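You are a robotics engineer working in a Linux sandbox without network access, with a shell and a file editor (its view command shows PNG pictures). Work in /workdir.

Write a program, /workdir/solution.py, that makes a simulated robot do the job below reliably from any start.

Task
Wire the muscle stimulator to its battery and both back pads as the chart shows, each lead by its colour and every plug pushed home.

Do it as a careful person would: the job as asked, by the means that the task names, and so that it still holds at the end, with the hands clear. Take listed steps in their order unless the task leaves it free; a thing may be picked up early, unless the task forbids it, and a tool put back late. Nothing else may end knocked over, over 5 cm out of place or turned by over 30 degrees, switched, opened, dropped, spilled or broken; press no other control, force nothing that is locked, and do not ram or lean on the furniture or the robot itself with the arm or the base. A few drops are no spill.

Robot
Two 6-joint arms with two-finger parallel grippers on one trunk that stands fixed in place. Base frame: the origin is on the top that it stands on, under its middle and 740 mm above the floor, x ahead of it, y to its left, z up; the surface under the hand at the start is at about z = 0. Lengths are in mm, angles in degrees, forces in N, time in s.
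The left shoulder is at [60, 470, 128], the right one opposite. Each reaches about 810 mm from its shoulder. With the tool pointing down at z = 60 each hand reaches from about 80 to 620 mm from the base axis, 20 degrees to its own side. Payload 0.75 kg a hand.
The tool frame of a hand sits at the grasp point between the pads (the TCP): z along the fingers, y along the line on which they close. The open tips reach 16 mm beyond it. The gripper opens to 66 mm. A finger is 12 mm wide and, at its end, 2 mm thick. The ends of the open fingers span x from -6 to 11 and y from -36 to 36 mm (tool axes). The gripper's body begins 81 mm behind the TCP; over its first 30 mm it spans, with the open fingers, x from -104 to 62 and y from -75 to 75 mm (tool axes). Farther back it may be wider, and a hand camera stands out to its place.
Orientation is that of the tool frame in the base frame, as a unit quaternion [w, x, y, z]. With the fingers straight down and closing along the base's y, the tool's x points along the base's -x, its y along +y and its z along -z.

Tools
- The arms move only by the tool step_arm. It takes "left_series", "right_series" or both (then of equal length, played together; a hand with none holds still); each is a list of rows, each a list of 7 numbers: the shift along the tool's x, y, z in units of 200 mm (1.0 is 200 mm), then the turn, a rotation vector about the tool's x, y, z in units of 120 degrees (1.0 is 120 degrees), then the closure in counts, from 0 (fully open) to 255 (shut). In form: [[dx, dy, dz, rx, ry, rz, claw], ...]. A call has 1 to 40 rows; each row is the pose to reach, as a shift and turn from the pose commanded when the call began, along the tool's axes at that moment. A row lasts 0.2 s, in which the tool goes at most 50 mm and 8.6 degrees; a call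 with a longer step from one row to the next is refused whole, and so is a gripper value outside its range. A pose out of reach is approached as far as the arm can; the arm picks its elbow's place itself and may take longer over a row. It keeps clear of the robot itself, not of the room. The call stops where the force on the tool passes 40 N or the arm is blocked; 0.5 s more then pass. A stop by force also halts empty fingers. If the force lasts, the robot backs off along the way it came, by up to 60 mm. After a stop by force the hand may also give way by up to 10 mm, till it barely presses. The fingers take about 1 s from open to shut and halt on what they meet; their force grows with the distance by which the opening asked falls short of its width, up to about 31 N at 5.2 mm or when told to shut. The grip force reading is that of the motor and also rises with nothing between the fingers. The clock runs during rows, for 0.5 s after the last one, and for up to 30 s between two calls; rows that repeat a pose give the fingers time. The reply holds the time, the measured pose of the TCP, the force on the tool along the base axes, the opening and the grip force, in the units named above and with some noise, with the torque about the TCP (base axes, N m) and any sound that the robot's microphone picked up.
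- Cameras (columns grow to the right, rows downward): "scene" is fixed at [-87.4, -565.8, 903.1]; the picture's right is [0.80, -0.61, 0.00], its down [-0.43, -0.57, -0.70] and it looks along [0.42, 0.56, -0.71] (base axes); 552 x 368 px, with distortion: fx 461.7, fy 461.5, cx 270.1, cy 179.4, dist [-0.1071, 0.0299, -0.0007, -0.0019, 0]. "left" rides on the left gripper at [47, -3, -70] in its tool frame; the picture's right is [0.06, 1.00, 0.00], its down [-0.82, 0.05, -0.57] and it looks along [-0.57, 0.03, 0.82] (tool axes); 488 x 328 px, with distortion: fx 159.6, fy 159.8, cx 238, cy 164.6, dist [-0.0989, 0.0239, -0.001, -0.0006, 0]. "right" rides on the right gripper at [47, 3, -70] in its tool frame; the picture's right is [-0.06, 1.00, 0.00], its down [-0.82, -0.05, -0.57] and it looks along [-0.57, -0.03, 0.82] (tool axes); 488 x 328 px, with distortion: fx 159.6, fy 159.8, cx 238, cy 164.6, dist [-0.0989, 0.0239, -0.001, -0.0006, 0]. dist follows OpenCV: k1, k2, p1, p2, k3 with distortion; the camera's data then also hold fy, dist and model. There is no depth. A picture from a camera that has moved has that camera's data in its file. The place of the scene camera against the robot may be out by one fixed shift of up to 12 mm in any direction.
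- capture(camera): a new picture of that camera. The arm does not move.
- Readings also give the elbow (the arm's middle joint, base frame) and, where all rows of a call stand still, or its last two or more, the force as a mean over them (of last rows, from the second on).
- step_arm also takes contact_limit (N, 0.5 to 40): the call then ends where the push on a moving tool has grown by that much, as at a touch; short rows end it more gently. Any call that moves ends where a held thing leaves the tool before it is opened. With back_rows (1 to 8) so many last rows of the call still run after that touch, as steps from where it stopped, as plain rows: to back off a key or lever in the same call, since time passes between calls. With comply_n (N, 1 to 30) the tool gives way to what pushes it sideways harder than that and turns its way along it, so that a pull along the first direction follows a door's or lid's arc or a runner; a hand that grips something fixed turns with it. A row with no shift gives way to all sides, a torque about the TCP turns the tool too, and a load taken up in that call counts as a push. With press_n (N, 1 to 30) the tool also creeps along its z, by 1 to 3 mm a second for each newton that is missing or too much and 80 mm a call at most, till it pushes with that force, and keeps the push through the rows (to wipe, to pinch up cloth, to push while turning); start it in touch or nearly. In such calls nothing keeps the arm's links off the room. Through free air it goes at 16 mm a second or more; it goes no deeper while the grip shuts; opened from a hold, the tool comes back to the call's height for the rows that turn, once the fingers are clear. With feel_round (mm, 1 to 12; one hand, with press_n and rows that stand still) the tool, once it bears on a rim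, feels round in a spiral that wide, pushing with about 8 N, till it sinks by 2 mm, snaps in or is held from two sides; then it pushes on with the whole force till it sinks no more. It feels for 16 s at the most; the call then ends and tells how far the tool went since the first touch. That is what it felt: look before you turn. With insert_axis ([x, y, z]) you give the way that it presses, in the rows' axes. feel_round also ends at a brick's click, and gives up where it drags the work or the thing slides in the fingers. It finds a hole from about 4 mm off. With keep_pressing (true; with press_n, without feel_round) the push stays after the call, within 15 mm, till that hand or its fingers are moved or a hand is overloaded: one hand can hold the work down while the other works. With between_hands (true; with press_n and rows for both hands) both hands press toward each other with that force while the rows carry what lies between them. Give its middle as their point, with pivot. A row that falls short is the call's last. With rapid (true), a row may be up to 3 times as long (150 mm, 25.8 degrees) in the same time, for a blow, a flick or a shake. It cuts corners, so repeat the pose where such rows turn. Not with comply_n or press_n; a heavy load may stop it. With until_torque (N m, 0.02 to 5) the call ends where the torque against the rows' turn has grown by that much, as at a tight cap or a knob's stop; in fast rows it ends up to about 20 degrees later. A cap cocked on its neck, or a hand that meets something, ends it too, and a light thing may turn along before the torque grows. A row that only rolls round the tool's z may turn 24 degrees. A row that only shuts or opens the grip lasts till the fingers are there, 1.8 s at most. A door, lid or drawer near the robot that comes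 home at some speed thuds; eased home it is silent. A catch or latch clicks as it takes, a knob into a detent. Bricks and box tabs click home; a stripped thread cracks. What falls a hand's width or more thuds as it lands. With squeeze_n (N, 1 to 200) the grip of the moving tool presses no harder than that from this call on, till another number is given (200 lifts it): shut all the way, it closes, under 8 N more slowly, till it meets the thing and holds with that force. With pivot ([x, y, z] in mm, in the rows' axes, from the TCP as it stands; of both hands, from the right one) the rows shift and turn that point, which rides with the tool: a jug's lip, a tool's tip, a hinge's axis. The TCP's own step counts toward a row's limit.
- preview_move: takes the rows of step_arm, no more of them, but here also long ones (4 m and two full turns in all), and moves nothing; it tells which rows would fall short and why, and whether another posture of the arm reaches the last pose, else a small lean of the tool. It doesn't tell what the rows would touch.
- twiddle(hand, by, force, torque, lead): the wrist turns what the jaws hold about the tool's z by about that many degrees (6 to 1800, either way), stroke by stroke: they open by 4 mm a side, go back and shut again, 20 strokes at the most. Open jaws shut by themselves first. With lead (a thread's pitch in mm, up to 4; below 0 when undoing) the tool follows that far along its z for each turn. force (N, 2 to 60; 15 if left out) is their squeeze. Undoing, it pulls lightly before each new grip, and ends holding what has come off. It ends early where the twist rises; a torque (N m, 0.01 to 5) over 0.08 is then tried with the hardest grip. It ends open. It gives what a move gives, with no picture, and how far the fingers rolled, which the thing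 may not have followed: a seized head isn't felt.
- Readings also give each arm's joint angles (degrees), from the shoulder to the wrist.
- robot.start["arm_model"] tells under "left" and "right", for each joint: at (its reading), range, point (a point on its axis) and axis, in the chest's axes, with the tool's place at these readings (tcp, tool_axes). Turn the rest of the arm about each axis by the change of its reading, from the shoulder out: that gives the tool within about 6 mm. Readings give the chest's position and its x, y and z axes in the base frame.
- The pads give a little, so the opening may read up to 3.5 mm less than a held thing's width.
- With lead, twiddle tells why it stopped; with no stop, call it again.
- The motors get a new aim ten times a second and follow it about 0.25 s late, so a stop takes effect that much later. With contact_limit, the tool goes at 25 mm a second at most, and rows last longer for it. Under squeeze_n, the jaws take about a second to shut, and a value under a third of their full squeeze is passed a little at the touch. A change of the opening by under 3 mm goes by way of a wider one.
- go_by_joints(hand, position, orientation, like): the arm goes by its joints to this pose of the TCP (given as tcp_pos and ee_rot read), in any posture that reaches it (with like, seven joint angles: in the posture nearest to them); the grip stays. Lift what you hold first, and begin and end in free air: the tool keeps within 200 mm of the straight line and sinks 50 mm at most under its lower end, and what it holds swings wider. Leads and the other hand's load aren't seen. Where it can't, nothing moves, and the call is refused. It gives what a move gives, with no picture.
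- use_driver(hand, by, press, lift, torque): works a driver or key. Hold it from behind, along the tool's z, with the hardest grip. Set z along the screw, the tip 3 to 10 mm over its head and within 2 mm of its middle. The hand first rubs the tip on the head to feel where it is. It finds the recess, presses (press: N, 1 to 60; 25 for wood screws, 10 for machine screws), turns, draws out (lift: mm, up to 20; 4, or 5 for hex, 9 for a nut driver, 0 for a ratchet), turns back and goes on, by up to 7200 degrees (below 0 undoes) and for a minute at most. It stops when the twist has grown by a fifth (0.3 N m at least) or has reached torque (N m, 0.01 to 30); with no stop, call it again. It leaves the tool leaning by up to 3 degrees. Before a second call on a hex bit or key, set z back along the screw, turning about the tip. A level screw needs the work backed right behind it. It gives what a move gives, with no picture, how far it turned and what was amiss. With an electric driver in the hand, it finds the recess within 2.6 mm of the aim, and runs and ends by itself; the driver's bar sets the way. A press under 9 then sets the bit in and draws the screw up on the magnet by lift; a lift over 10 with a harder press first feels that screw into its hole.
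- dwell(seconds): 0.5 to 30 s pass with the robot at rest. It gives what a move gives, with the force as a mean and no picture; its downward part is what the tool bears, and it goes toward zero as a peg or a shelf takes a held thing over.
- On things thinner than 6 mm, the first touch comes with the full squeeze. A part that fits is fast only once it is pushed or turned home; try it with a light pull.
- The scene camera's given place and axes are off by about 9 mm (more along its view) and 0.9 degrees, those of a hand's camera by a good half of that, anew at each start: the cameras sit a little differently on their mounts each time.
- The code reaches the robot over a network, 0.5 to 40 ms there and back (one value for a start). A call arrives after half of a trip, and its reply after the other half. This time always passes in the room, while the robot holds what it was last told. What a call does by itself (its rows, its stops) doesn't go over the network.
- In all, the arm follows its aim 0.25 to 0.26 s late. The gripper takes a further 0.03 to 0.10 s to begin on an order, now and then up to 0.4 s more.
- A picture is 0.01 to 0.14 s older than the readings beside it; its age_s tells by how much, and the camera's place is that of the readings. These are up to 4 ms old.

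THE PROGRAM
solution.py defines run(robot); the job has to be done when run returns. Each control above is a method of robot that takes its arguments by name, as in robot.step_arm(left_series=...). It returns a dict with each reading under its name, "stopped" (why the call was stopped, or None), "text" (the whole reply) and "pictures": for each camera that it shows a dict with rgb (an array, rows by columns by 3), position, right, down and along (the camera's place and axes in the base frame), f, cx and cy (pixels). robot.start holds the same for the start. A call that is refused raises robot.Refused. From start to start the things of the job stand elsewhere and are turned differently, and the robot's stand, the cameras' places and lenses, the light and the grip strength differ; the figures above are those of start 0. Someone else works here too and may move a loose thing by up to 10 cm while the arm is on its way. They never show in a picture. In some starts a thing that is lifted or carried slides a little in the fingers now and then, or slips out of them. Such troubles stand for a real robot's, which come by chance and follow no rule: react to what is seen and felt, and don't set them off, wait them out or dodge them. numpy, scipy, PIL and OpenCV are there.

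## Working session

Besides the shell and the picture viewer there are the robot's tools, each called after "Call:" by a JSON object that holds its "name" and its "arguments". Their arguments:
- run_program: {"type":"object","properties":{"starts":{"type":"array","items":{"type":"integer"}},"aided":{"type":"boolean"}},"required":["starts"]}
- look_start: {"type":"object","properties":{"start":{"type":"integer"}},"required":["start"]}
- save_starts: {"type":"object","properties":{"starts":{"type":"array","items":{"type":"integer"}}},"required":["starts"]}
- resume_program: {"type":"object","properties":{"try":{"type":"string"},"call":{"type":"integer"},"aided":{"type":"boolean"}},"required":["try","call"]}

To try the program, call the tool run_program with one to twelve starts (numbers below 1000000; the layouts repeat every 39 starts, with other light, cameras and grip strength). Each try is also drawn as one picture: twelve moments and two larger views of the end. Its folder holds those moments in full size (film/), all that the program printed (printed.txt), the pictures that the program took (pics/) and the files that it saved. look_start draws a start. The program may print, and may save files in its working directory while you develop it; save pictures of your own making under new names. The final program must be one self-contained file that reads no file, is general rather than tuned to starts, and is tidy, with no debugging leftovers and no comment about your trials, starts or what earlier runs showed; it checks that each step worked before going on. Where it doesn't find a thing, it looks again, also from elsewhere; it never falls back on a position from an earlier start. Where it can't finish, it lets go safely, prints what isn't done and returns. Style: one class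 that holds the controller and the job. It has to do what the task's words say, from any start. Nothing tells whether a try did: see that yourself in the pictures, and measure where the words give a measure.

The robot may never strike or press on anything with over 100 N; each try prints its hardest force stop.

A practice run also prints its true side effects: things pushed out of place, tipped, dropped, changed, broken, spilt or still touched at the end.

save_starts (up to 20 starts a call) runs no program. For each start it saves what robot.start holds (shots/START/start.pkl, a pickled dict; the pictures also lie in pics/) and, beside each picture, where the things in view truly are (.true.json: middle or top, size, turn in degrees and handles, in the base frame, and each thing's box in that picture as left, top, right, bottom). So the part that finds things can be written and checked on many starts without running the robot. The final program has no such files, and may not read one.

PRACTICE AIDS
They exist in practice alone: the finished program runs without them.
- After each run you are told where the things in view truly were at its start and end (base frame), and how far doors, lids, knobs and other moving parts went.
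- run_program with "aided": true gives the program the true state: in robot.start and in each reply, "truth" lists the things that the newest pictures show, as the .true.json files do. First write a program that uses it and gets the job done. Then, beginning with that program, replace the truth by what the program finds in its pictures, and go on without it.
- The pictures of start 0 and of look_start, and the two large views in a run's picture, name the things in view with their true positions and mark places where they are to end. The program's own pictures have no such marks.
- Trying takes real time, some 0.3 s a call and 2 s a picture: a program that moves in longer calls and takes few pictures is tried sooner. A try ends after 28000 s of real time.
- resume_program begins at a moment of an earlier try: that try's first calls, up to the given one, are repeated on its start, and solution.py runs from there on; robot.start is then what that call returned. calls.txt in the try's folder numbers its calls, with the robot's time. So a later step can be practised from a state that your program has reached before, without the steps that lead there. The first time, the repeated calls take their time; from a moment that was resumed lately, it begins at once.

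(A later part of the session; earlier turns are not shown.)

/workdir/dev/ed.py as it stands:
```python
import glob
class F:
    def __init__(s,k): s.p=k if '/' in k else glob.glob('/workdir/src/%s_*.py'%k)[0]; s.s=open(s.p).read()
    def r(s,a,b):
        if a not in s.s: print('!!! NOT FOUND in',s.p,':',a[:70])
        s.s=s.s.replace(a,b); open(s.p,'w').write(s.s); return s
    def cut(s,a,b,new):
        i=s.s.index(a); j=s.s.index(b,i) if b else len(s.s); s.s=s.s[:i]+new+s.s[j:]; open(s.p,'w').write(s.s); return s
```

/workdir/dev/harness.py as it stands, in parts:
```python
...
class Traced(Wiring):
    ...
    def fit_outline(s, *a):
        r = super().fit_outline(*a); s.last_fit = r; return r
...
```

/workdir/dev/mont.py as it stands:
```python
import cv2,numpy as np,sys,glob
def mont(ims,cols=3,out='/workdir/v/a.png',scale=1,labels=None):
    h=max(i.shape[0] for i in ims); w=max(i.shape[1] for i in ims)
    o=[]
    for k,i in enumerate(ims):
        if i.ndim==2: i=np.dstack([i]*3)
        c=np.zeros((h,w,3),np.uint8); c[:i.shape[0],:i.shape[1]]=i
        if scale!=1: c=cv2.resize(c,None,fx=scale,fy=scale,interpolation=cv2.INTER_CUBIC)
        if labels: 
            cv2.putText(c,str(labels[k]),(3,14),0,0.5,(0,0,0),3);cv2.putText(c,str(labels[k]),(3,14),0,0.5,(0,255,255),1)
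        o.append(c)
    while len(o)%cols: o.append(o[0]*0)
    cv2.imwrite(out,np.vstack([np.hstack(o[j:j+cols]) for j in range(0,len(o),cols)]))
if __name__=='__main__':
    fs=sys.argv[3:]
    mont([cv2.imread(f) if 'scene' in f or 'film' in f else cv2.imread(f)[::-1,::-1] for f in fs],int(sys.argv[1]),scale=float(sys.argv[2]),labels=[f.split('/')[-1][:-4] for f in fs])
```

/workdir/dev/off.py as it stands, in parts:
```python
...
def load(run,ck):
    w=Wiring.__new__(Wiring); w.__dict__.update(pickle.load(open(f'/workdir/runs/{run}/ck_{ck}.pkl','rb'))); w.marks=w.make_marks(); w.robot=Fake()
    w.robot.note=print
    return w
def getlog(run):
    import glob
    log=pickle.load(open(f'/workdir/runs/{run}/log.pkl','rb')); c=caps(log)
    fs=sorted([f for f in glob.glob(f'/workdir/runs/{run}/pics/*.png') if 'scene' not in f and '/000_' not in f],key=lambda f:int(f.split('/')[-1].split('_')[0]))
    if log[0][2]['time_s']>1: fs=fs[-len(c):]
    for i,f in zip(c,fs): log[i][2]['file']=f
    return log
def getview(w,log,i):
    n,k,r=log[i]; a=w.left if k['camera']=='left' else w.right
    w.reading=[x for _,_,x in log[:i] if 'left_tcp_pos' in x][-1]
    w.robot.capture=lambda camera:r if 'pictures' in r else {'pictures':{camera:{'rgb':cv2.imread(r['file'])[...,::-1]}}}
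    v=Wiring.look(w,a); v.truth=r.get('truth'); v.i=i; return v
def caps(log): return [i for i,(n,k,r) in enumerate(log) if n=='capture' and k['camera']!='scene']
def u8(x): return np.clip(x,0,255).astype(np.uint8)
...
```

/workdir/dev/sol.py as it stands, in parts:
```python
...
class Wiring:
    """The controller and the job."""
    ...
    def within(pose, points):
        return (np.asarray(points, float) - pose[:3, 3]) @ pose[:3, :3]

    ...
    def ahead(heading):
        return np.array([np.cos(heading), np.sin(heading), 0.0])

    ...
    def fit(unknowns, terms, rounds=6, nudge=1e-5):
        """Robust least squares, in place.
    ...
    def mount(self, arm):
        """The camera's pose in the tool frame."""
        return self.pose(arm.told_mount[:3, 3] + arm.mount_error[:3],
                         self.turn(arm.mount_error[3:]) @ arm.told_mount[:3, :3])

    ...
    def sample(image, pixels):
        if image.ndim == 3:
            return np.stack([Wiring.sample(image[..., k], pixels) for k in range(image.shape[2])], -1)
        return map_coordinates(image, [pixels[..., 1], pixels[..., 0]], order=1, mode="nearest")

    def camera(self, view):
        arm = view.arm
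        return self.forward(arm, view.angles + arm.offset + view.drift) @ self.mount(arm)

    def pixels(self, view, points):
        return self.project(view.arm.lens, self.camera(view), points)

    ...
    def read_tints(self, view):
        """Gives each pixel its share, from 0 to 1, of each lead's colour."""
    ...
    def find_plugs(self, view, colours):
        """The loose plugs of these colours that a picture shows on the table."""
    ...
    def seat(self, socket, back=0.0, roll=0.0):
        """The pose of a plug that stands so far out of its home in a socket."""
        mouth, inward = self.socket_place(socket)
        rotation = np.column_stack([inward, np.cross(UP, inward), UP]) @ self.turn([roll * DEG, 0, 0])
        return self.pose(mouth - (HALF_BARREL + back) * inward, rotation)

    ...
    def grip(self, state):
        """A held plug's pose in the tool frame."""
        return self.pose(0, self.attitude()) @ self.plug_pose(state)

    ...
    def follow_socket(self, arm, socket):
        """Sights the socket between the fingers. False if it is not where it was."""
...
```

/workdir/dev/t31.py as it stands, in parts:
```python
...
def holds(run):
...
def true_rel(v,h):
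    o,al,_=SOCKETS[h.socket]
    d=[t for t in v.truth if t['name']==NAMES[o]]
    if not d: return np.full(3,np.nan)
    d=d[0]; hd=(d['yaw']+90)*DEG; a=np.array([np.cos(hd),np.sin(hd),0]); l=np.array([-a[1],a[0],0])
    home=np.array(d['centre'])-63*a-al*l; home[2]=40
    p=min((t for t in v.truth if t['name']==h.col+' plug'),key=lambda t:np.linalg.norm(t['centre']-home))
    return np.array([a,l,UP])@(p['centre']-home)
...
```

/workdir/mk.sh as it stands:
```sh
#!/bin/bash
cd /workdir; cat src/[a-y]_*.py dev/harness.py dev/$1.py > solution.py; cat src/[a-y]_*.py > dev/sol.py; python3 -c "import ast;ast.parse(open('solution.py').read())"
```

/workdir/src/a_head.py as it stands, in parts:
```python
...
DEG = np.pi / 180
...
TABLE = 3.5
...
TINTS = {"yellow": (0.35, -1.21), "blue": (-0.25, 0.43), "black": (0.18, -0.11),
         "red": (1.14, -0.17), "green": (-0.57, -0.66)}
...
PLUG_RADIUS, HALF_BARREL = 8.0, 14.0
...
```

View /workdir/v/a.png

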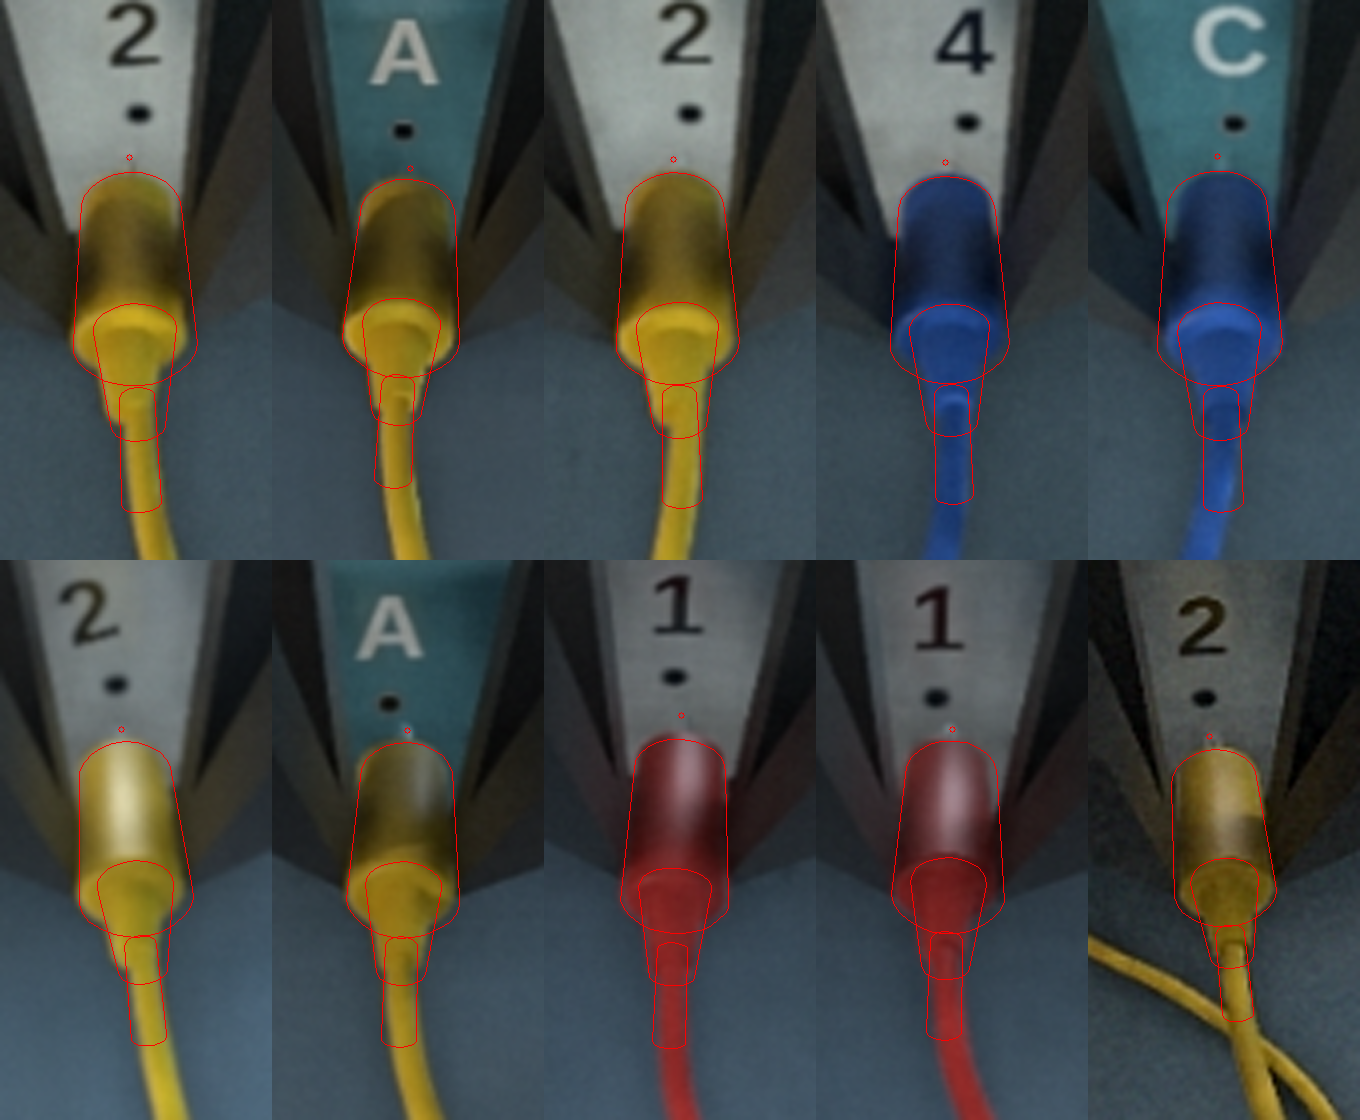

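```bash
cd /workdir; cat > dev/n.sh <<'E'
#!/bin/bash
# n.sh run from to [pattern to drop]
awk -v a=$2 -v b=$3 '{k=substr($1,2)+0} /^\[/&&k>=a&&k<=b' /workdir/runs/$1/notes.txt | grep -v -E "checkpoint|every row is in reach|${4:-xxxx}" | sed -E 's/ [0-9]+s\]//; s/^\[//; s/  +/ /g' | cut -c1-${W:-130}
E
chmod +x dev/n.sh; dev/n.sh 011_start0 25 345 "grip|settle|follow| f [0-9]"
```

```text
25 saw yellow(330,450 h89 s0.91) black(352,736 h167 s0.42)
25 saw yellow(321,-75 h-91 s0.86) blue(260,-163 h-87 s0.70) black(175,-314 h169 s0.56) black(238,-54 h-77 s0.71) red(281,268 h64 s
28 saw yellow(329,450 h89 s0.91) blue(265,352 h105 s0.84) blue(291,33 h-102 s0.35) black(262,471 h89 s0.79) black(238,737 h166 s0.
28 saw yellow(322,-75 h-91 s0.82) blue(260,-163 h-86 s0.51) black(383,-380 h-10 s0.49) red(319,-232 h-81 s0.87)
28 == NEXT yellow ['A', '2'] ['yellow(329,450 h89 s0.91)', 'yellow(322,-75 h-91 s0.82)']
28 take yellow(322,-75 h-91 s0.82) right 0 15 0
31 saw yellow(322,-73 h-90 s0.87)
33 saw yellow(322,-72 h-90 s0.86)
36 closed 14.2 30.9 [322.27 -69.81 21.75] [0.0, 0.3, 4.4]
48 push 2 right 16 slack 2.28
78 step_arm SAYS ['heard: snap']
79 PUSHED 2 13.61 True
83 refresh stimulator True [0.53 0.72 0.04] 5
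83 GAP 2 1.91 [-1.91 -0.57] 0.87
83 == NEXT yellow ['A'] ['yellow(329,450 h89 s0.91)']
84 take yellow(329,450 h89 s0.91) left 0 15 0
87 saw yellow(328,472 h101 s0.89)
87 SETBACK the yellow plug has moved
88 == NEXT yellow ['A'] ['yellow(328,472 h101 s0.89)']
89 take yellow(328,472 h101 s0.89) left 0 15 0
91 saw
91 SETBACK the yellow plug is not where it was seen
92 == NEXT yellow ['A'] []
96 saw yellow(328,474 h100 s0.90)
96 saw blue(257,-162 h-88 s0.73) black(175,-312 h170 s0.62) black(237,-51 h-78 s0.80) red(319,-230 h-80 s0.88) green(184,15 h-95 s
97 take yellow(328,474 h100 s0.90) left 0 15 0
100 saw
100 SETBACK the yellow plug is not where it was seen
101 == NEXT yellow ['A'] []
105 saw yellow(329,468 h101 s0.80) black(333,54 h-12 s0.32) red(282,268 h64 s0.86)
105 saw blue(257,-161 h-89 s0.65) black(174,-312 h169 s0.55) black(237,-50 h-79 s0.77) black(298,-313 h12 s0.35) green(184,15 h-95
106 take yellow(329,468 h101 s0.80) left 0 15 0
109 saw yellow(329,472 h100 s0.90)
111 saw
114 closed 14.2 30.6 [329.59 470.71 21.81] [-0.7, -1.7, 1.9]
129 push A left 0 slack 0.66
140 PUSHED A 7.61 False
144 refresh left pad True [ 3.18 -1.8 0.57] 2
153 push A left 0 slack 0
163 PUSHED A 4.55 False
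167 refresh left pad True [ 1.64 -0.91 0.29] 2
181 push A left 0 slack 0
191 PUSHED A 8.08 False
195 refresh left pad True [-3.08 -3.32 -0.48] 2
204 push A left 0 slack 1.15
216 PUSHED A 10.4 False
220 refresh left pad True [7.04 0.01 2.95] 2
220 GAP A None [0. 0.] 0.0
222 refresh left pad True [-0.37 -0.63 0.15] 2
222 GAP A None [ 0. -0.] 0.0
224 refresh left pad True [0.9 0.87 0.02] 3
224 GAP A 27.87 [-27.87 9.93] 0.56
229 closed 0.0 24.3 [346.3 434.88 54.7 ] [-1.0, 0.9, -3.7]
229 push A left 0 slack 0
231 PUSHED A -11.15 False
235 refresh left pad True [-0.82 0.21 -0.07] 2
235 GAP A None [0. 0.] 0.0
237 refresh left pad True [-0.3 -1.11 0.15] 2
237 GAP A None [ 0. -0.] 0.0
239 refresh left pad True [ 1. 1.22 -0.11] 3
239 GAP A 26.97 [-26.97 9.88] 0.64
244 closed 0.0 23.8 [347.34 435.21 53.88] [5.7, -1.1, -1.0]
244 push A left 0 slack 0
246 PUSHED A -11.16 False
250 refresh left pad True [-0.77 -0.42 -0. ] 2
250 GAP A None [ 0. -0.] 0.0
252 refresh left pad True [-0.49 -0.69 0.22] 2
252 GAP A None [ 0. -0.] 0.0
254 refresh left pad True [ 1.21 0.77 -0.38] 3
254 GAP A 27.39 [-27.39 9.85] 0.63
259 closed 0.0 24.1 [348.11 434.23 54.46] [2.5, -1.3, -4.5]
259 push A left 0 slack 0
261 PUSHED A -10.15 False
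263 SETBACK the plug in socket A is not home
263 == NEXT red ['B', '1'] ['red(282,268 h64 s0.86)', 'red(319,-230 h-80 s0.88)']
263 take red(319,-230 h-80 s0.88) right 0 15 8
266 saw red(316,-229 h-81 s0.90)
268 saw red(316,-228 h-82 s0.89)
271 closed 13.9 31.4 [ 314.04 -226.31 21.97] [0.9, 2.8, 4.4]
275 lay right [316. 30.64]
281 saw red(362,35 h-104 s0.83)
281 == NEXT red ['B', '1'] ['red(282,268 h64 s0.86)', 'red(362,35 h-104 s0.83)']
281 take red(362,35 h-104 s0.83) left 0 8 25
285 saw red(365,33 h-106 s0.89)
288 saw red(366,32 h-105 s0.97)
291 closed 14.2 30.7 [361.1 34.09 25.12] [-4.2, 7.0, 1.5]
306 push 1 left 0 slack 1.88
329 step_arm SAYS ['stopped in row 1 (left hand): the force on the tool passed its limit at 40 N (the readings are from after the 
330 PUSHED 1 12.89 False
335 refresh stimulator True [ 1.23 -0.2 -0.21] 6
335 GAP 1 None [ 0. -0.] -0.0
337 refresh stimulator True [-0.31 -0.1 0.03] 6
337 GAP 1 None [ 0. -0.] -0.01
339 refresh stimulator True [ 0.45 -0.25 0.08] 6
339 GAP 1 None [0. 0.] 0.0
339 SETBACK no red plug is seen in socket 1
339 == NEXT red ['B', '1'] ['red(282,268 h64 s0.86)']
343 saw black(350,736 h166 s0.42) red(337,132 h-13 s0.99)
343 saw blue(256,-164 h-95 s0.71) black(174,-311 h170 s0.57) black(237,-51 h-84 s0.78) red(240,270 h92 s0.83) green(184,16 h-95 s0
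343 take red(337,132 h-13 s0.99) left 0 15 0
```

```bash
cd /workdir; dev/n.sh 011_start2 25 470 "grip|settle|follow| f [0-9]|refresh|saw"
```

```text
26 == NEXT yellow ['A', '2'] ['yellow(376,206 h90 s0.88)', 'yellow(390,-315 h-86 s0.87)']
26 take yellow(390,-315 h-86 s0.87) right 0 15 16
36 closed 14.0 32.1 [ 389.48 -309.85 24.84] [2.4, 1.6, 4.0]
51 push 2 right 0 slack 0.89
76 step_arm SAYS ['stopped in row 1 (right hand): the force on the tool passed its limit at 40 N (the readings are from after the 
77 PUSHED 2 21.37 False
82 GAP 2 None [ 0. -0.] -0.03
84 GAP 2 None [0. 0.] 0.0
86 GAP 2 None [-37.33 -4.56] 0.12
86 SETBACK no yellow plug is seen in socket 2
86 == NEXT yellow ['A', '2'] ['yellow(376,206 h90 s0.88)']
93 take yellow(371,244 h113 s0.72) left 0 15 0
105 closed 14.3 32.4 [375.1 237.85 23.06] [2.1, -3.2, 5.9]
115 push A left 0 slack 16.08
126 step_arm SAYS ['heard: snap']
127 PUSHED A 17.67 True
131 GAP A 1.51 [-1.51 0.48] 0.78
131 == NEXT yellow ['2'] ['yellow(376,206 h90 s0.88)']
131 take yellow(376,206 h90 s0.88) left 0 15 0
133 SETBACK the yellow plug is not where it was seen
134 == NEXT yellow ['2'] ['yellow(394,-63 h-69 s0.64)']
134 take yellow(394,-63 h-69 s0.64) right 0 15 8
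137 SETBACK the yellow plug has moved
138 == NEXT yellow ['2'] ['yellow(408,-51 h30 s0.89)']
138 take yellow(408,-51 h30 s0.89) right 0 15 0
145 closed 14.3 32.0 [403.84 -55.67 20.22] [-7.5, -7.5, 0.8]
155 push 2 right 0 slack 0
178 step_arm SAYS ['stopped in row 1 (right hand): the arm was blocked; the commanded pose is now the measured one']
179 PUSHED 2 3.86 False
197 push 2 right 0 slack 0
220 step_arm SAYS ['stopped in row 1 (right hand): the arm was blocked; the commanded pose is now the measured one']
221 PUSHED 2 4.29 False
240 push 2 right 0 slack 0
266 step_arm SAYS ['stopped in row 1 (right hand): the force on the tool passed its limit at 40 N (the readings are from after the
267 PUSHED 2 11.9 False
272 GAP 2 10.19 [-10.19 -1.15] 0.82
277 closed 14.3 32.2 [415. -58.31 54.39] [-5.9, -6.8, 0.7]
277 push 2 right 0 slack 0
294 step_arm SAYS ['heard: snap']
295 PUSHED 2 12.69 True
299 GAP 2 1.99 [-1.99 -0.44] 0.84
299 == NEXT blue ['4', 'C'] ['blue(337,204 h89 s0.93)', 'blue(337,-317 h-92 s0.89)']
299 take blue(337,204 h89 s0.93) right 0 42 -16
310 closed 14.0 32.1 [334.23 190.25 25.43] [2.4, 3.2, 1.9]
323 push 4 right 0 slack 0.57
336 step_arm SAYS ['stopped in row 1 (right hand): the held thing left the tool; the commanded pose is now the measured one']
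337 PUSHED 4 26.72 False
342 GAP 4 None [ 0. -0.] 0.0
344 GAP 4 None [0. 0.] 0.0
346 SETBACK no blue plug is seen in socket 4
346 == NEXT blue ['4', 'C'] ['blue(337,-317 h-92 s0.89)']
351 take blue(308,-327 h-114 s0.91) right 0 15 0
361 closed 14.3 32.1 [ 308.77 -325.24 20.87] [2.9, 3.7, 4.0]
374 push C right 0 slack 16.71
395 PUSHED C 24.22 False
409 push C right 0 slack 0.1
425 PUSHED C 8.42 False
429 GAP C 8.38 [-8.38 -0.34] 0.71
434 closed 14.3 31.7 [ 416.57 -264.58 54.02] [-6.3, -3.1, 0.1]
434 push C right 0 slack 0
438 step_arm SAYS ['heard: snap']
439 PUSHED C 10.73 True
443 GAP C 3.0 [-3. -0.18] 0.64
443 == NEXT blue ['4'] ['blue(365,-167 h-30 s0.71)']
443 take blue(365,-167 h-30 s0.71) right 0 15 0
445 SETBACK the blue plug is not where it was seen
446 == NEXT blue ['4'] ['blue(340,-196 h-46 s0.30)']
446 take blue(340,-196 h-46 s0.30) right 0 15 0
448 SETBACK the blue plug is not where it was seen
449 == NEXT blue ['4'] []
468 take blue(341,-205 h-52 s0.63) right 0 15 0
```

```bash
cd /workdir; cat > dev/pic.py <<'E'
# pic.py cols scale run:call ...
from off import *
logs={}; ims=[]; cols=int(sys.argv[1]); k=float(sys.argv[2])
for a in sys.argv[3:]:
    if ':' in a: run,a=a.split(':')
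    if run not in logs: logs[run]=getlog(run)
    i=max(c for c in caps(logs[run]) if c<=int(a))
    im=cv2.resize(cv2.imread(logs[run][i][2]['file'])[::-1,::-1],None,fx=k,fy=k,interpolation=cv2.INTER_CUBIC)
    cv2.putText(im,f'{run}:{i}',(3,14),0,0.5,(0,255,255)); ims.append(im)
while len(ims)%cols: ims.append(0*ims[0])
cv2.imwrite('/workdir/v/a.png',np.vstack([np.hstack(ims[j:j+cols]) for j in range(0,len(ims),cols)]))
E
cd dev; python3 pic.py 3 1 011_start0:91 111 275 281 224 335 011_start2:310 445 448; ./n.sh 011_start2 145 183 "xx" | awk 'NR<14||NR%4==0'
```

```text
145 closed 14.3 32.0 [403.84 -55.67 20.22] [-7.5, -7.5, 0.8]
147 grip [ 1.03 0. -9.28 0. -15. ] -> [ 0.95 0.23 -9.31 -1.38 -12.69] 0.68 14.3
149 settle 1 [ 1.5 -1.32 2.3 ]
150 grip [ 0.95 0.23 -9.31 -1.38 -12.69] -> [ 0.92 -0.1 -9.09 -1.27 -9.53] 0.72 14.3
150 follow True [-0.08 -0.89 0.56]
151 settle 1 [ 1.46 0.26 -0.32]
152 grip [ 0.92 -0.1 -9.09 -1.27 -9.53] -> [ 0.74 -0.11 -9.37 -1.45 -7.83] 0.75 14.3
152 follow True [ 0.26 0.27 -0.25]
153 settle 1 [-0.35 -0.58 -0.03]
154 grip [ 0.74 -0.11 -9.37 -1.45 -7.83] -> [ 0.84 -0.11 -9.53 -1.39 -6.45] 0.74 14.3
154 follow True [ 0.2 -0.17 -0.16]
155 settle 1 [0.63 0.14 0.38]
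155 push 2 right 0 slack 0
158 f 0.5 [-15.2 2.3 -0.6] [ 0.5 -0.4] [3 9 1] ([410, -54, 39], 81)
162 f 2.2 [-15.1 2.7 -1.7] [0.6 0.1] [ 0 11 2] ([410, -54, 37], 82)
166 f 3.9 [-15. 1.8 -1.2] [0.9 0.5] [-7 5 1] ([411, -55, 38], 82)
170 f 5.9 [-14.9 1.8 -1.4] [1.3 1.2] [-8 9 2] ([411, -55, 38], 82)
174 f 8.4 [-14. 1.4 -1.2] [2.1 2.2] [-16 8 1] ([411, -55, 38], 82)
178 step_arm SAYS ['stopped in row 1 (right hand): the arm was blocked; the commanded pose is now the measured one']
```

View /workdir/v/a.png

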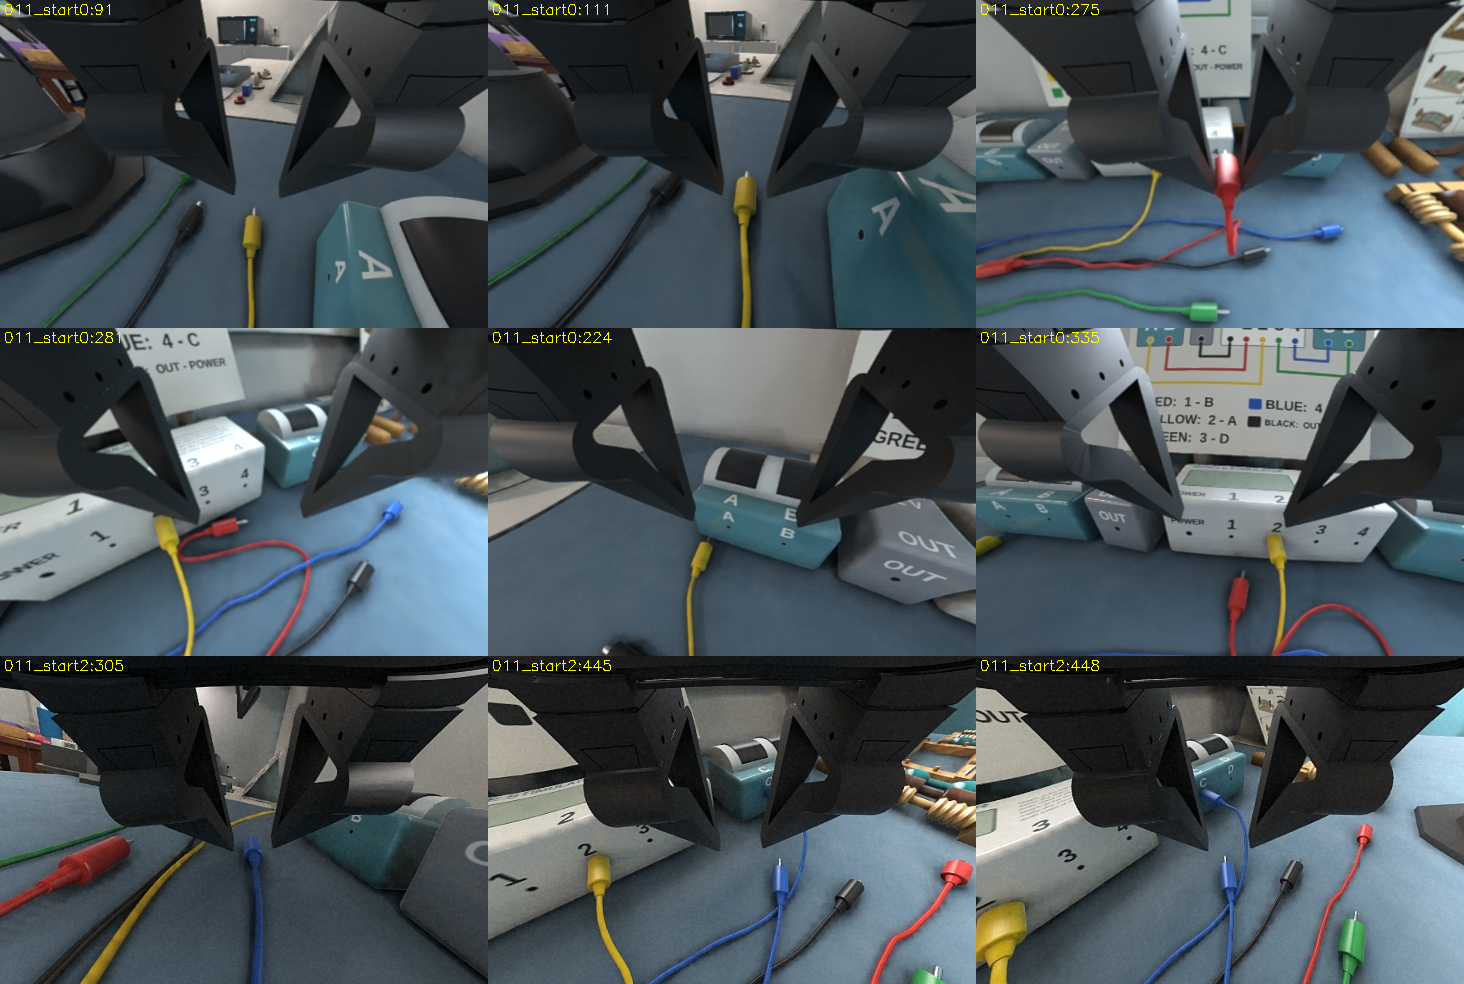

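```bash
cd /workdir/dev; cat > tr.py <<'E'
# tr.py run colour from to : truth trace
from off import *
run,col,a,b=sys.argv[1:5]; log=getlog(run)
for i in range(int(a),int(b)+1):
    n,k,r=log[i]
    if n!='step_arm': continue
    s='left' if 'left_series' in k else 'right'
    print(i,s,len(k[s+'_series']),np.int32(r[s+'_tcp_pos']),r[s+'_gripper_width'],*[(np.int32(t['centre']).tolist(),int(t['yaw']),t['tilt']) for t in r.get('truth',[]) if t['name']==col+' plug'])
E
python3 tr.py 011_start0 red 271 281; python3 tr.py 011_start21 blue 192 203
cat > t32.py <<'E'
from off import *
ims=[]
for run,ck,i,col in (('011_start0',88,91,'yellow'),('011_start0',101,111,'yellow'),('011_start2',443,445,'blue'),('011_start2',446,448,'blue'),('011_start21',128,140,'yellow'),('011_start21',203,208,'blue')):
    log=getlog(run); w=load(run,ck); v=getview(w,log,i); print(run,i)
    def fo(*a):
        r=Wiring.fit_outline(w,*a); print('   ',r[0]/[1,1,1,DEG,DEG],round(r[1],2)); return r
    w.fit_outline=fo; w.find_plugs(v,[col]); ims.append(u8(v.shares[col]*200*v.open+50*v.open)[::-1,::-1][100:,100:400])
cv2.imwrite('/workdir/v/a.png',np.vstack([np.hstack(ims[:3]),np.hstack(ims[3:])]))
E
python3 t32.py
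```

```text
271 right 2 [ 310 -213   16] 13.9 ([241, 283, 8], 2, 90) ([323, -230, 8], -172, 90)
272 right 6 [ 297 -195  101] 13.9 ([241, 283, 8], 2, 90) ([311, -214, 92], -175, 90)
274 right 12 [243  -1 167] 13.9 ([241, 283, 8], 3, 90) ([262, -13, 155], 6, 83)
276 right 8 [309  46  39] 13.9 ([241, 284, 8], -175, 92) ([325, 32, 28], -20, 84)
277 right 3 [309  44  21] 13.9 ([241, 284, 8], -175, 92) ([325, 31, 10], -22, 84)
278 right 2 [310  44  19] 27.8 ([241, 284, 8], -175, 92) ([326, 32, 14], -22, 68)
279 right 6 [309  44 102] 28.1 ([241, 284, 8], -175, 92) ([367, 36, 8], -15, 90)
280 right 2 [310  45 104] 66.1 ([241, 284, 8], -175, 92) ([367, 36, 8], -15, 90)
192 left 2 [309 250  20] 13.9 ([308, 262, 8], 11, 90) ([342, -265, 8], 21, 90)
193 left 6 [311 230 109] 13.9 ([310, 242, 97], 25, 91) ([341, -267, 8], -178, 90)
195 left 13 [300  13 166] 13.9 ([310, 16, 155], -165, 83) ([321, -269, 8], 180, 90)
197 left 8 [310 -26  43] 13.9 ([319, -20, 32], -118, 87) ([305, -265, 8], -8, 90)
198 left 4 [312 -27  21] 13.9 ([321, -21, 10], -118, 87) ([303, -265, 8], -8, 90)
199 left 2 [310 -25  17] 28.1 ([319, -26, 8], 99, 89) ([303, -265, 8], -8, 90)
200 left 6 [310 -24  95] 28.1 ([318, -27, 8], 96, 90) ([303, -265, 8], -8, 90)
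201 left 2 [309 -23 107] 28.1 ([318, -27, 8], 96, 90) ([303, -265, 8], -8, 90)
202 left 2 [310 -24 107] 66.0 ([318, -27, 8], 96, 90) ([303, -265, 8], -8, 90)
011_start0 91
    [328.73 469.03  11.05 -77.97   1.08] -0.1
011_start0 111
    [328.57 470.56   9.87 -81.71   1.34] -0.12
011_start2 445
    [ 340.17 -195.83   13.96  -46.28    1.06] 0.3
011_start2 448
    [ 340.08 -196.33   13.73  -45.92    0.96] 0.29
011_start21 140
    [383.92 -25.29  12.85 161.91   1.78] -0.16
011_start21 208
    [310.14 -28.32  15.23   4.56   1.74] 0.45
    [293.9   64.04  10.62  12.49   0.32] 0.04
    [ 329.97 -102.3    11.58   61.92   -0.8 ] 0.36
```

View /workdir/v/a.png

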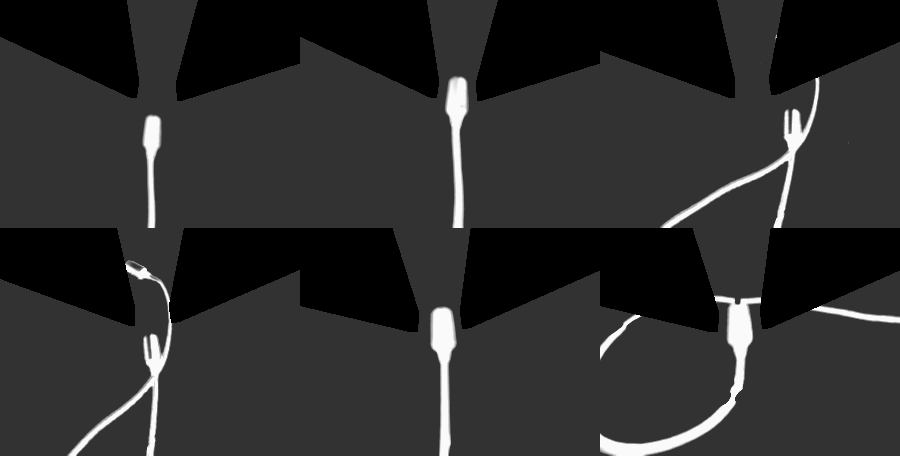

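```bash
cd /workdir/dev; cat > t33.py <<'E'
from t31 import *
import sol
for run in sys.argv[1:]:
    for h in holds(run):
        w=load(run,h.ck); out=[]
        for i in [h.first]+h.follow:
            v=getview(w,h.log,i); arm=v.arm; w.look=lambda arm:v; w.check_grip=lambda v:None
            if i!=h.first: w.follow_socket(arm,h.socket)
            w.read_tints(v)
            tool=w.camera(v)@np.linalg.inv(w.mount(arm)); s0=h.state+[0,0,-1.7,0,0]
            f=lambda sp:w.fit_outline(v,h.col,lambda s:tool@w.grip(s),[s0],sp)[0]
            a=f([3,0.5,0.01,0.01*DEG,0.01*DEG]); b=f([3,0.5,3,0.01*DEG,0.01*DEG]); c=f([3,0.5,.01,0.01*DEG,10*DEG]); d=f([3,0.5,3,0.01*DEG,10*DEG])
            e=(w.within(w.seat(h.socket),(tool@w.grip(a))[:3,3])-true_rel(v,h)) if i!=h.first else np.full(3,np.nan)
            out.append([e[0],e[2],b[2]-s0[2],(c[4]-s0[4])/DEG,d[2]-s0[2],(d[4]-s0[4])/DEG])
        o=np.array(out); print(run[-7:],h.col,h.socket,'err',np.nanmean(o[:,:2],0).round(1),'dz',o[:,2].round(1),'dpitch',o[:,3].round(0),'both',o[:,4].round(0),o[:,5].round(0))
E
python3 t33.py 011_start21 011_start0 011_start2
```

```text
start21 yellow 2 err [-3.   1.4] dz [-3.1 -0.8 -0.9 -1.2] dpitch [-1.  3.  1.  1.] both [-6. -5. -3. -5.] [ 8. 11.  7. 11.]
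start21 yellow A err [-1.2 -0.4] dz [-0.8  1.6  0.3  0.5] dpitch [3. 6. 3. 4.] both [-6. -4. -5. -4.] [10. 15. 13. 12.]
start21 yellow 2 err [-1.2 -0.9] dz [-1.   2.1  0.5  0.7] dpitch [-1.  5.  1.  3.] both [-2.  0.  1. -2.] [ 3.  5. -1.  8.]
start21 blue 4 err [-1.6  0.1] dz [3.  3.4 0.8 0.2] dpitch [4. 4. 2. 3.] both [ 4.  5.  0. -2.] [-3. -4.  1.  6.]
start21 blue C err [-1.9  0. ] dz [-0.5  0.7 -0.3 -0.1] dpitch [ 1.  0. -1. -1.] both [-2.  2.  2.  1.] [ 5. -2. -4. -2.]
_start0 yellow 2 err [-4.1  1.1] dz [-1.5  0.3 -0.4  0.6] dpitch [2. 5. 4. 2.] both [-6. -6. -5. -1.] [11. 16. 13.  3.]
_start0 yellow A err [-1.2 -1.1] dz [-2.6 -1.9 -2.1 -1.8] dpitch [-0.  1. -1. -0.] both [-7. -5. -4. -4.] [11.  9.  4.  5.]
_start0 red 1 err [ 0.7 -4.6] dz [3.8 3.8 4.2 4. ] dpitch [11. 11. 11. 10.] both [3. 2. 3. 3.] [3. 5. 5. 5.]
_start0 red 1 err [-2.6  0.2] dz [0.4 1.9 3.1 3. ] dpitch [1. 3. 5. 6.] both [-1.  1.  3.  1.] [2. 2. 1. 4.]
_start2 yellow 2 err [-2.1 -0.5] dz [-1.2  5.5  3.5  4.2] dpitch [ 4. 15.  9. 10.] both [-6.  2. -1. -1.] [11. 12. 11. 12.]
_start2 yellow A err [-1.1  0.1] dz [-2.1  0.  -1.  -1.1] dpitch [-0.  2. -0. -0.] both [-6. -3. -4. -3.] [11.  7.  6.  6.]
_start2 yellow 2 err [-1.4 -0.9] dz [2.8 4.2 3.8 4.3] dpitch [10. 17. 16. 15.] both [-4. -2. -2. -1.] [20. 19. 19. 17.]
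_start2 blue 4 err [-7.  -0.2] dz [ -7.5 -20.  -14.   -4.1] dpitch [ 1. -1.  2.  7.] both [-22. -22. -19. -18.] [16.  5. 13. 20.]
_start2 blue C err [-1. -1.] dz [0.7 1.2 3.1 4. ] dpitch [ 1. 13.  9.  9.] both [ 0. -2. -1.  1.] [ 1. 14. 10.  7.]
```

```bash
cd /workdir/dev; cat > e1.py <<'E'
from ed import F
F('e').r('''                guesses = [[*(middle + along * self.ahead(heading)), heading, 0]
                           for heading in np.arange(-170, 180, 20) * DEG for along in (0, 7, -7)]
                state, score = self.fit_outline(view, colour, self.plug_pose, guesses, [10, 10, 0.5, 0.5, 0.01])
                if score''','''                fits = [self.fit_lying(view, colour, middle, np.arange(-170, 180, 20) * DEG)]
                if fits[0][1] < 0.7:
                    state = fits[0][0]
                    fits.append(self.fit_lying(view, colour, state, state[3] + np.arange(160, 201, 10) * DEG))
                state, score = max(fits, key=lambda fit: fit[1])
                if score''').r('''    def find_plugs(self''','''    def fit_lying(self, view, colour, near, headings):
        guesses = [[*(near[:2] + along * self.ahead(heading)[:2]), TABLE + PLUG_RADIUS, heading, 0]
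                   for heading in headings for along in (0, 6, -6)]
        return self.fit_outline(view, colour, self.plug_pose, guesses, [10, 10, 0.05, 0.5, 0.002])

    def find_plugs(self''').r('''        coloured = cv2.dilate''','''        disc = cv2.getStructuringElement(cv2.MORPH_ELLIPSE, (9, 9))
        shine = cv2.morphologyEx(level.min(2), cv2.MORPH_TOPHAT, disc) > 0.15
        shine &= level.max(2) > 0.2
        for share in view.shares.values():
            share[shine] = cv2.morphologyEx(share, cv2.MORPH_CLOSE, disc)[shine]
        coloured = cv2.dilate''')
E
python3 e1.py; cd ..; ./mk.sh x3; cd dev
cat > t34.py <<'E'
# detector evaluation: t34.py out run...
from off import *
import glob,time
cv2.setNumThreads(1)
rows=[]
for run in sys.argv[2:]:
    log=getlog(run); cks=sorted(int(f.split('_')[-1][:-4]) for f in glob.glob(f'/workdir/runs/{run}/ck_*.pkl'))
    for i in caps(log)[12:]:
        if not rows or rows[-1][0]!=run or ck!=max([c for c in cks if c<=i] or cks[:1]): ck=max([c for c in cks if c<=i] or cks[:1]); w=load(run,ck)
        v=getview(w,log,i)
        if v.width<20: continue
        found=w.find_plugs(v,TINTS); eye=w.camera(v)[:3,3]
        T=[t for t in v.truth if t['name'].endswith('plug')]
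        for t in T:
            col=t['name'].split()[0]; c=np.array(t['centre'])+[0,0,3.5]; t['p']=eye+(c-eye)*(11.5-eye[2])/(c[2]-eye[2])
            m=[p for p in found if p.colour==col and np.linalg.norm(p.place-t['p'])<16]; found=[p for p in found if not any(p is q for q in m)]
            px=w.pixels(v,c+[(0,0,0),(14,0,0),(-14,0,0),(0,14,0),(0,-14,0)])
            vis=(px>0).all() and (px<v.arm.lens.size-1).all() and w.sample(v.open,px).min()>0.9 and np.hypot(*(c-eye)[:2])<1.5*(eye[2]-11.5) and c[2]<25
            if vis: rows.append((run,i,col,1,max([p.score for p in m] or [0]),np.linalg.norm(c-eye),px[0]))
        for p in found: rows.append((run,i,p.colour,0,p.score,p.range,w.pixels(v,p.place)))
pickle.dump(rows,open(sys.argv[1],'wb'))
E
cat > t35.py <<'E'
from off import *
rows=sum([pickle.load(open(f,'rb')) for f in sys.argv[1:]],[])
for col in TINTS:
    for near in (1,0):
        for tr in (1,0):
            s=[r[4] for r in rows if r[2]==col and r[3]==tr and (r[5]<230)==near]
            print(col,'near' if near else 'far','true ' if tr else 'false',np.histogram(s,[-1,.3,.4,.5,.6,.7,.8,2])[0],end='   ')
        print()
bad=sorted([r for r in rows if r[3] and r[4]<0.55],key=lambda r:r[5])[:24]+sorted([r for r in rows if not r[3]],key=lambda r:-r[4])[:16]
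logs={}; ims=[]
for run,i,col,tr,s,rg,px in bad:
    if run not in logs: logs[run]=getlog(run)
    im=cv2.getRectSubPix(cv2.imread(logs[run][i][2]['file']),(60,60),tuple(map(float,px))); im=cv2.resize(im[::-1,::-1],None,fx=3,fy=3,interpolation=cv2.INTER_CUBIC)
    cv2.putText(im,f'{run[9:]}:{i} {col[:3]} {tr} {s:.2f}',(2,12),0,.45,(0,255,255)); ims.append(im)
while len(ims)%8: ims.append(0*im)
cv2.imwrite('/workdir/v/a.png',np.vstack([np.hstack(ims[j:j+8]) for j in range(0,len(ims),8)]))
E
time (OMP_NUM_THREADS=1 python3 t34.py /tmp/a.pkl 011_start21 011_start0 & OMP_NUM_THREADS=1 python3 t34.py /tmp/b.pkl 011_start2; wait); python3 t35.py /tmp/a.pkl /tmp/b.pkl
```

```text
yellow near true  [ 0  0  0  0  0  0 29]   yellow near false [0 1 0 0 0 0 0]   
yellow far true  [0 0 0 0 1 2 9]   yellow far false [0 1 1 0 0 0 0]   
blue near true  [1 0 1 1 5 9 8]   blue near false [0 2 0 0 0 0 0]   
blue far true  [0 1 1 2 5 6 5]   blue far false [0 7 1 0 0 1 0]   
black near true  [0 0 1 0 2 5 8]   black near false [0 3 1 1 0 0 0]   
black far true  [2 0 1 2 3 6 5]   black far false [ 0 13 16 12  3  0  0]   
red near true  [ 0  0  0  1  0  1 17]   red near false [0 0 0 0 0 0 0]   
red far true  [ 0  0  0  0  0  2 19]   red far false [0 3 4 2 0 0 0]   
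green near true  [0 0 0 0 0 0 5]   green near false [0 0 0 0 0 0 0]   
green far true  [ 0  0  0  0  1  2 18]   green far false [0 0 0 0 0 0 0]   
real	0m24.068s
user	0m39.570s
sys	0m0.323s
```

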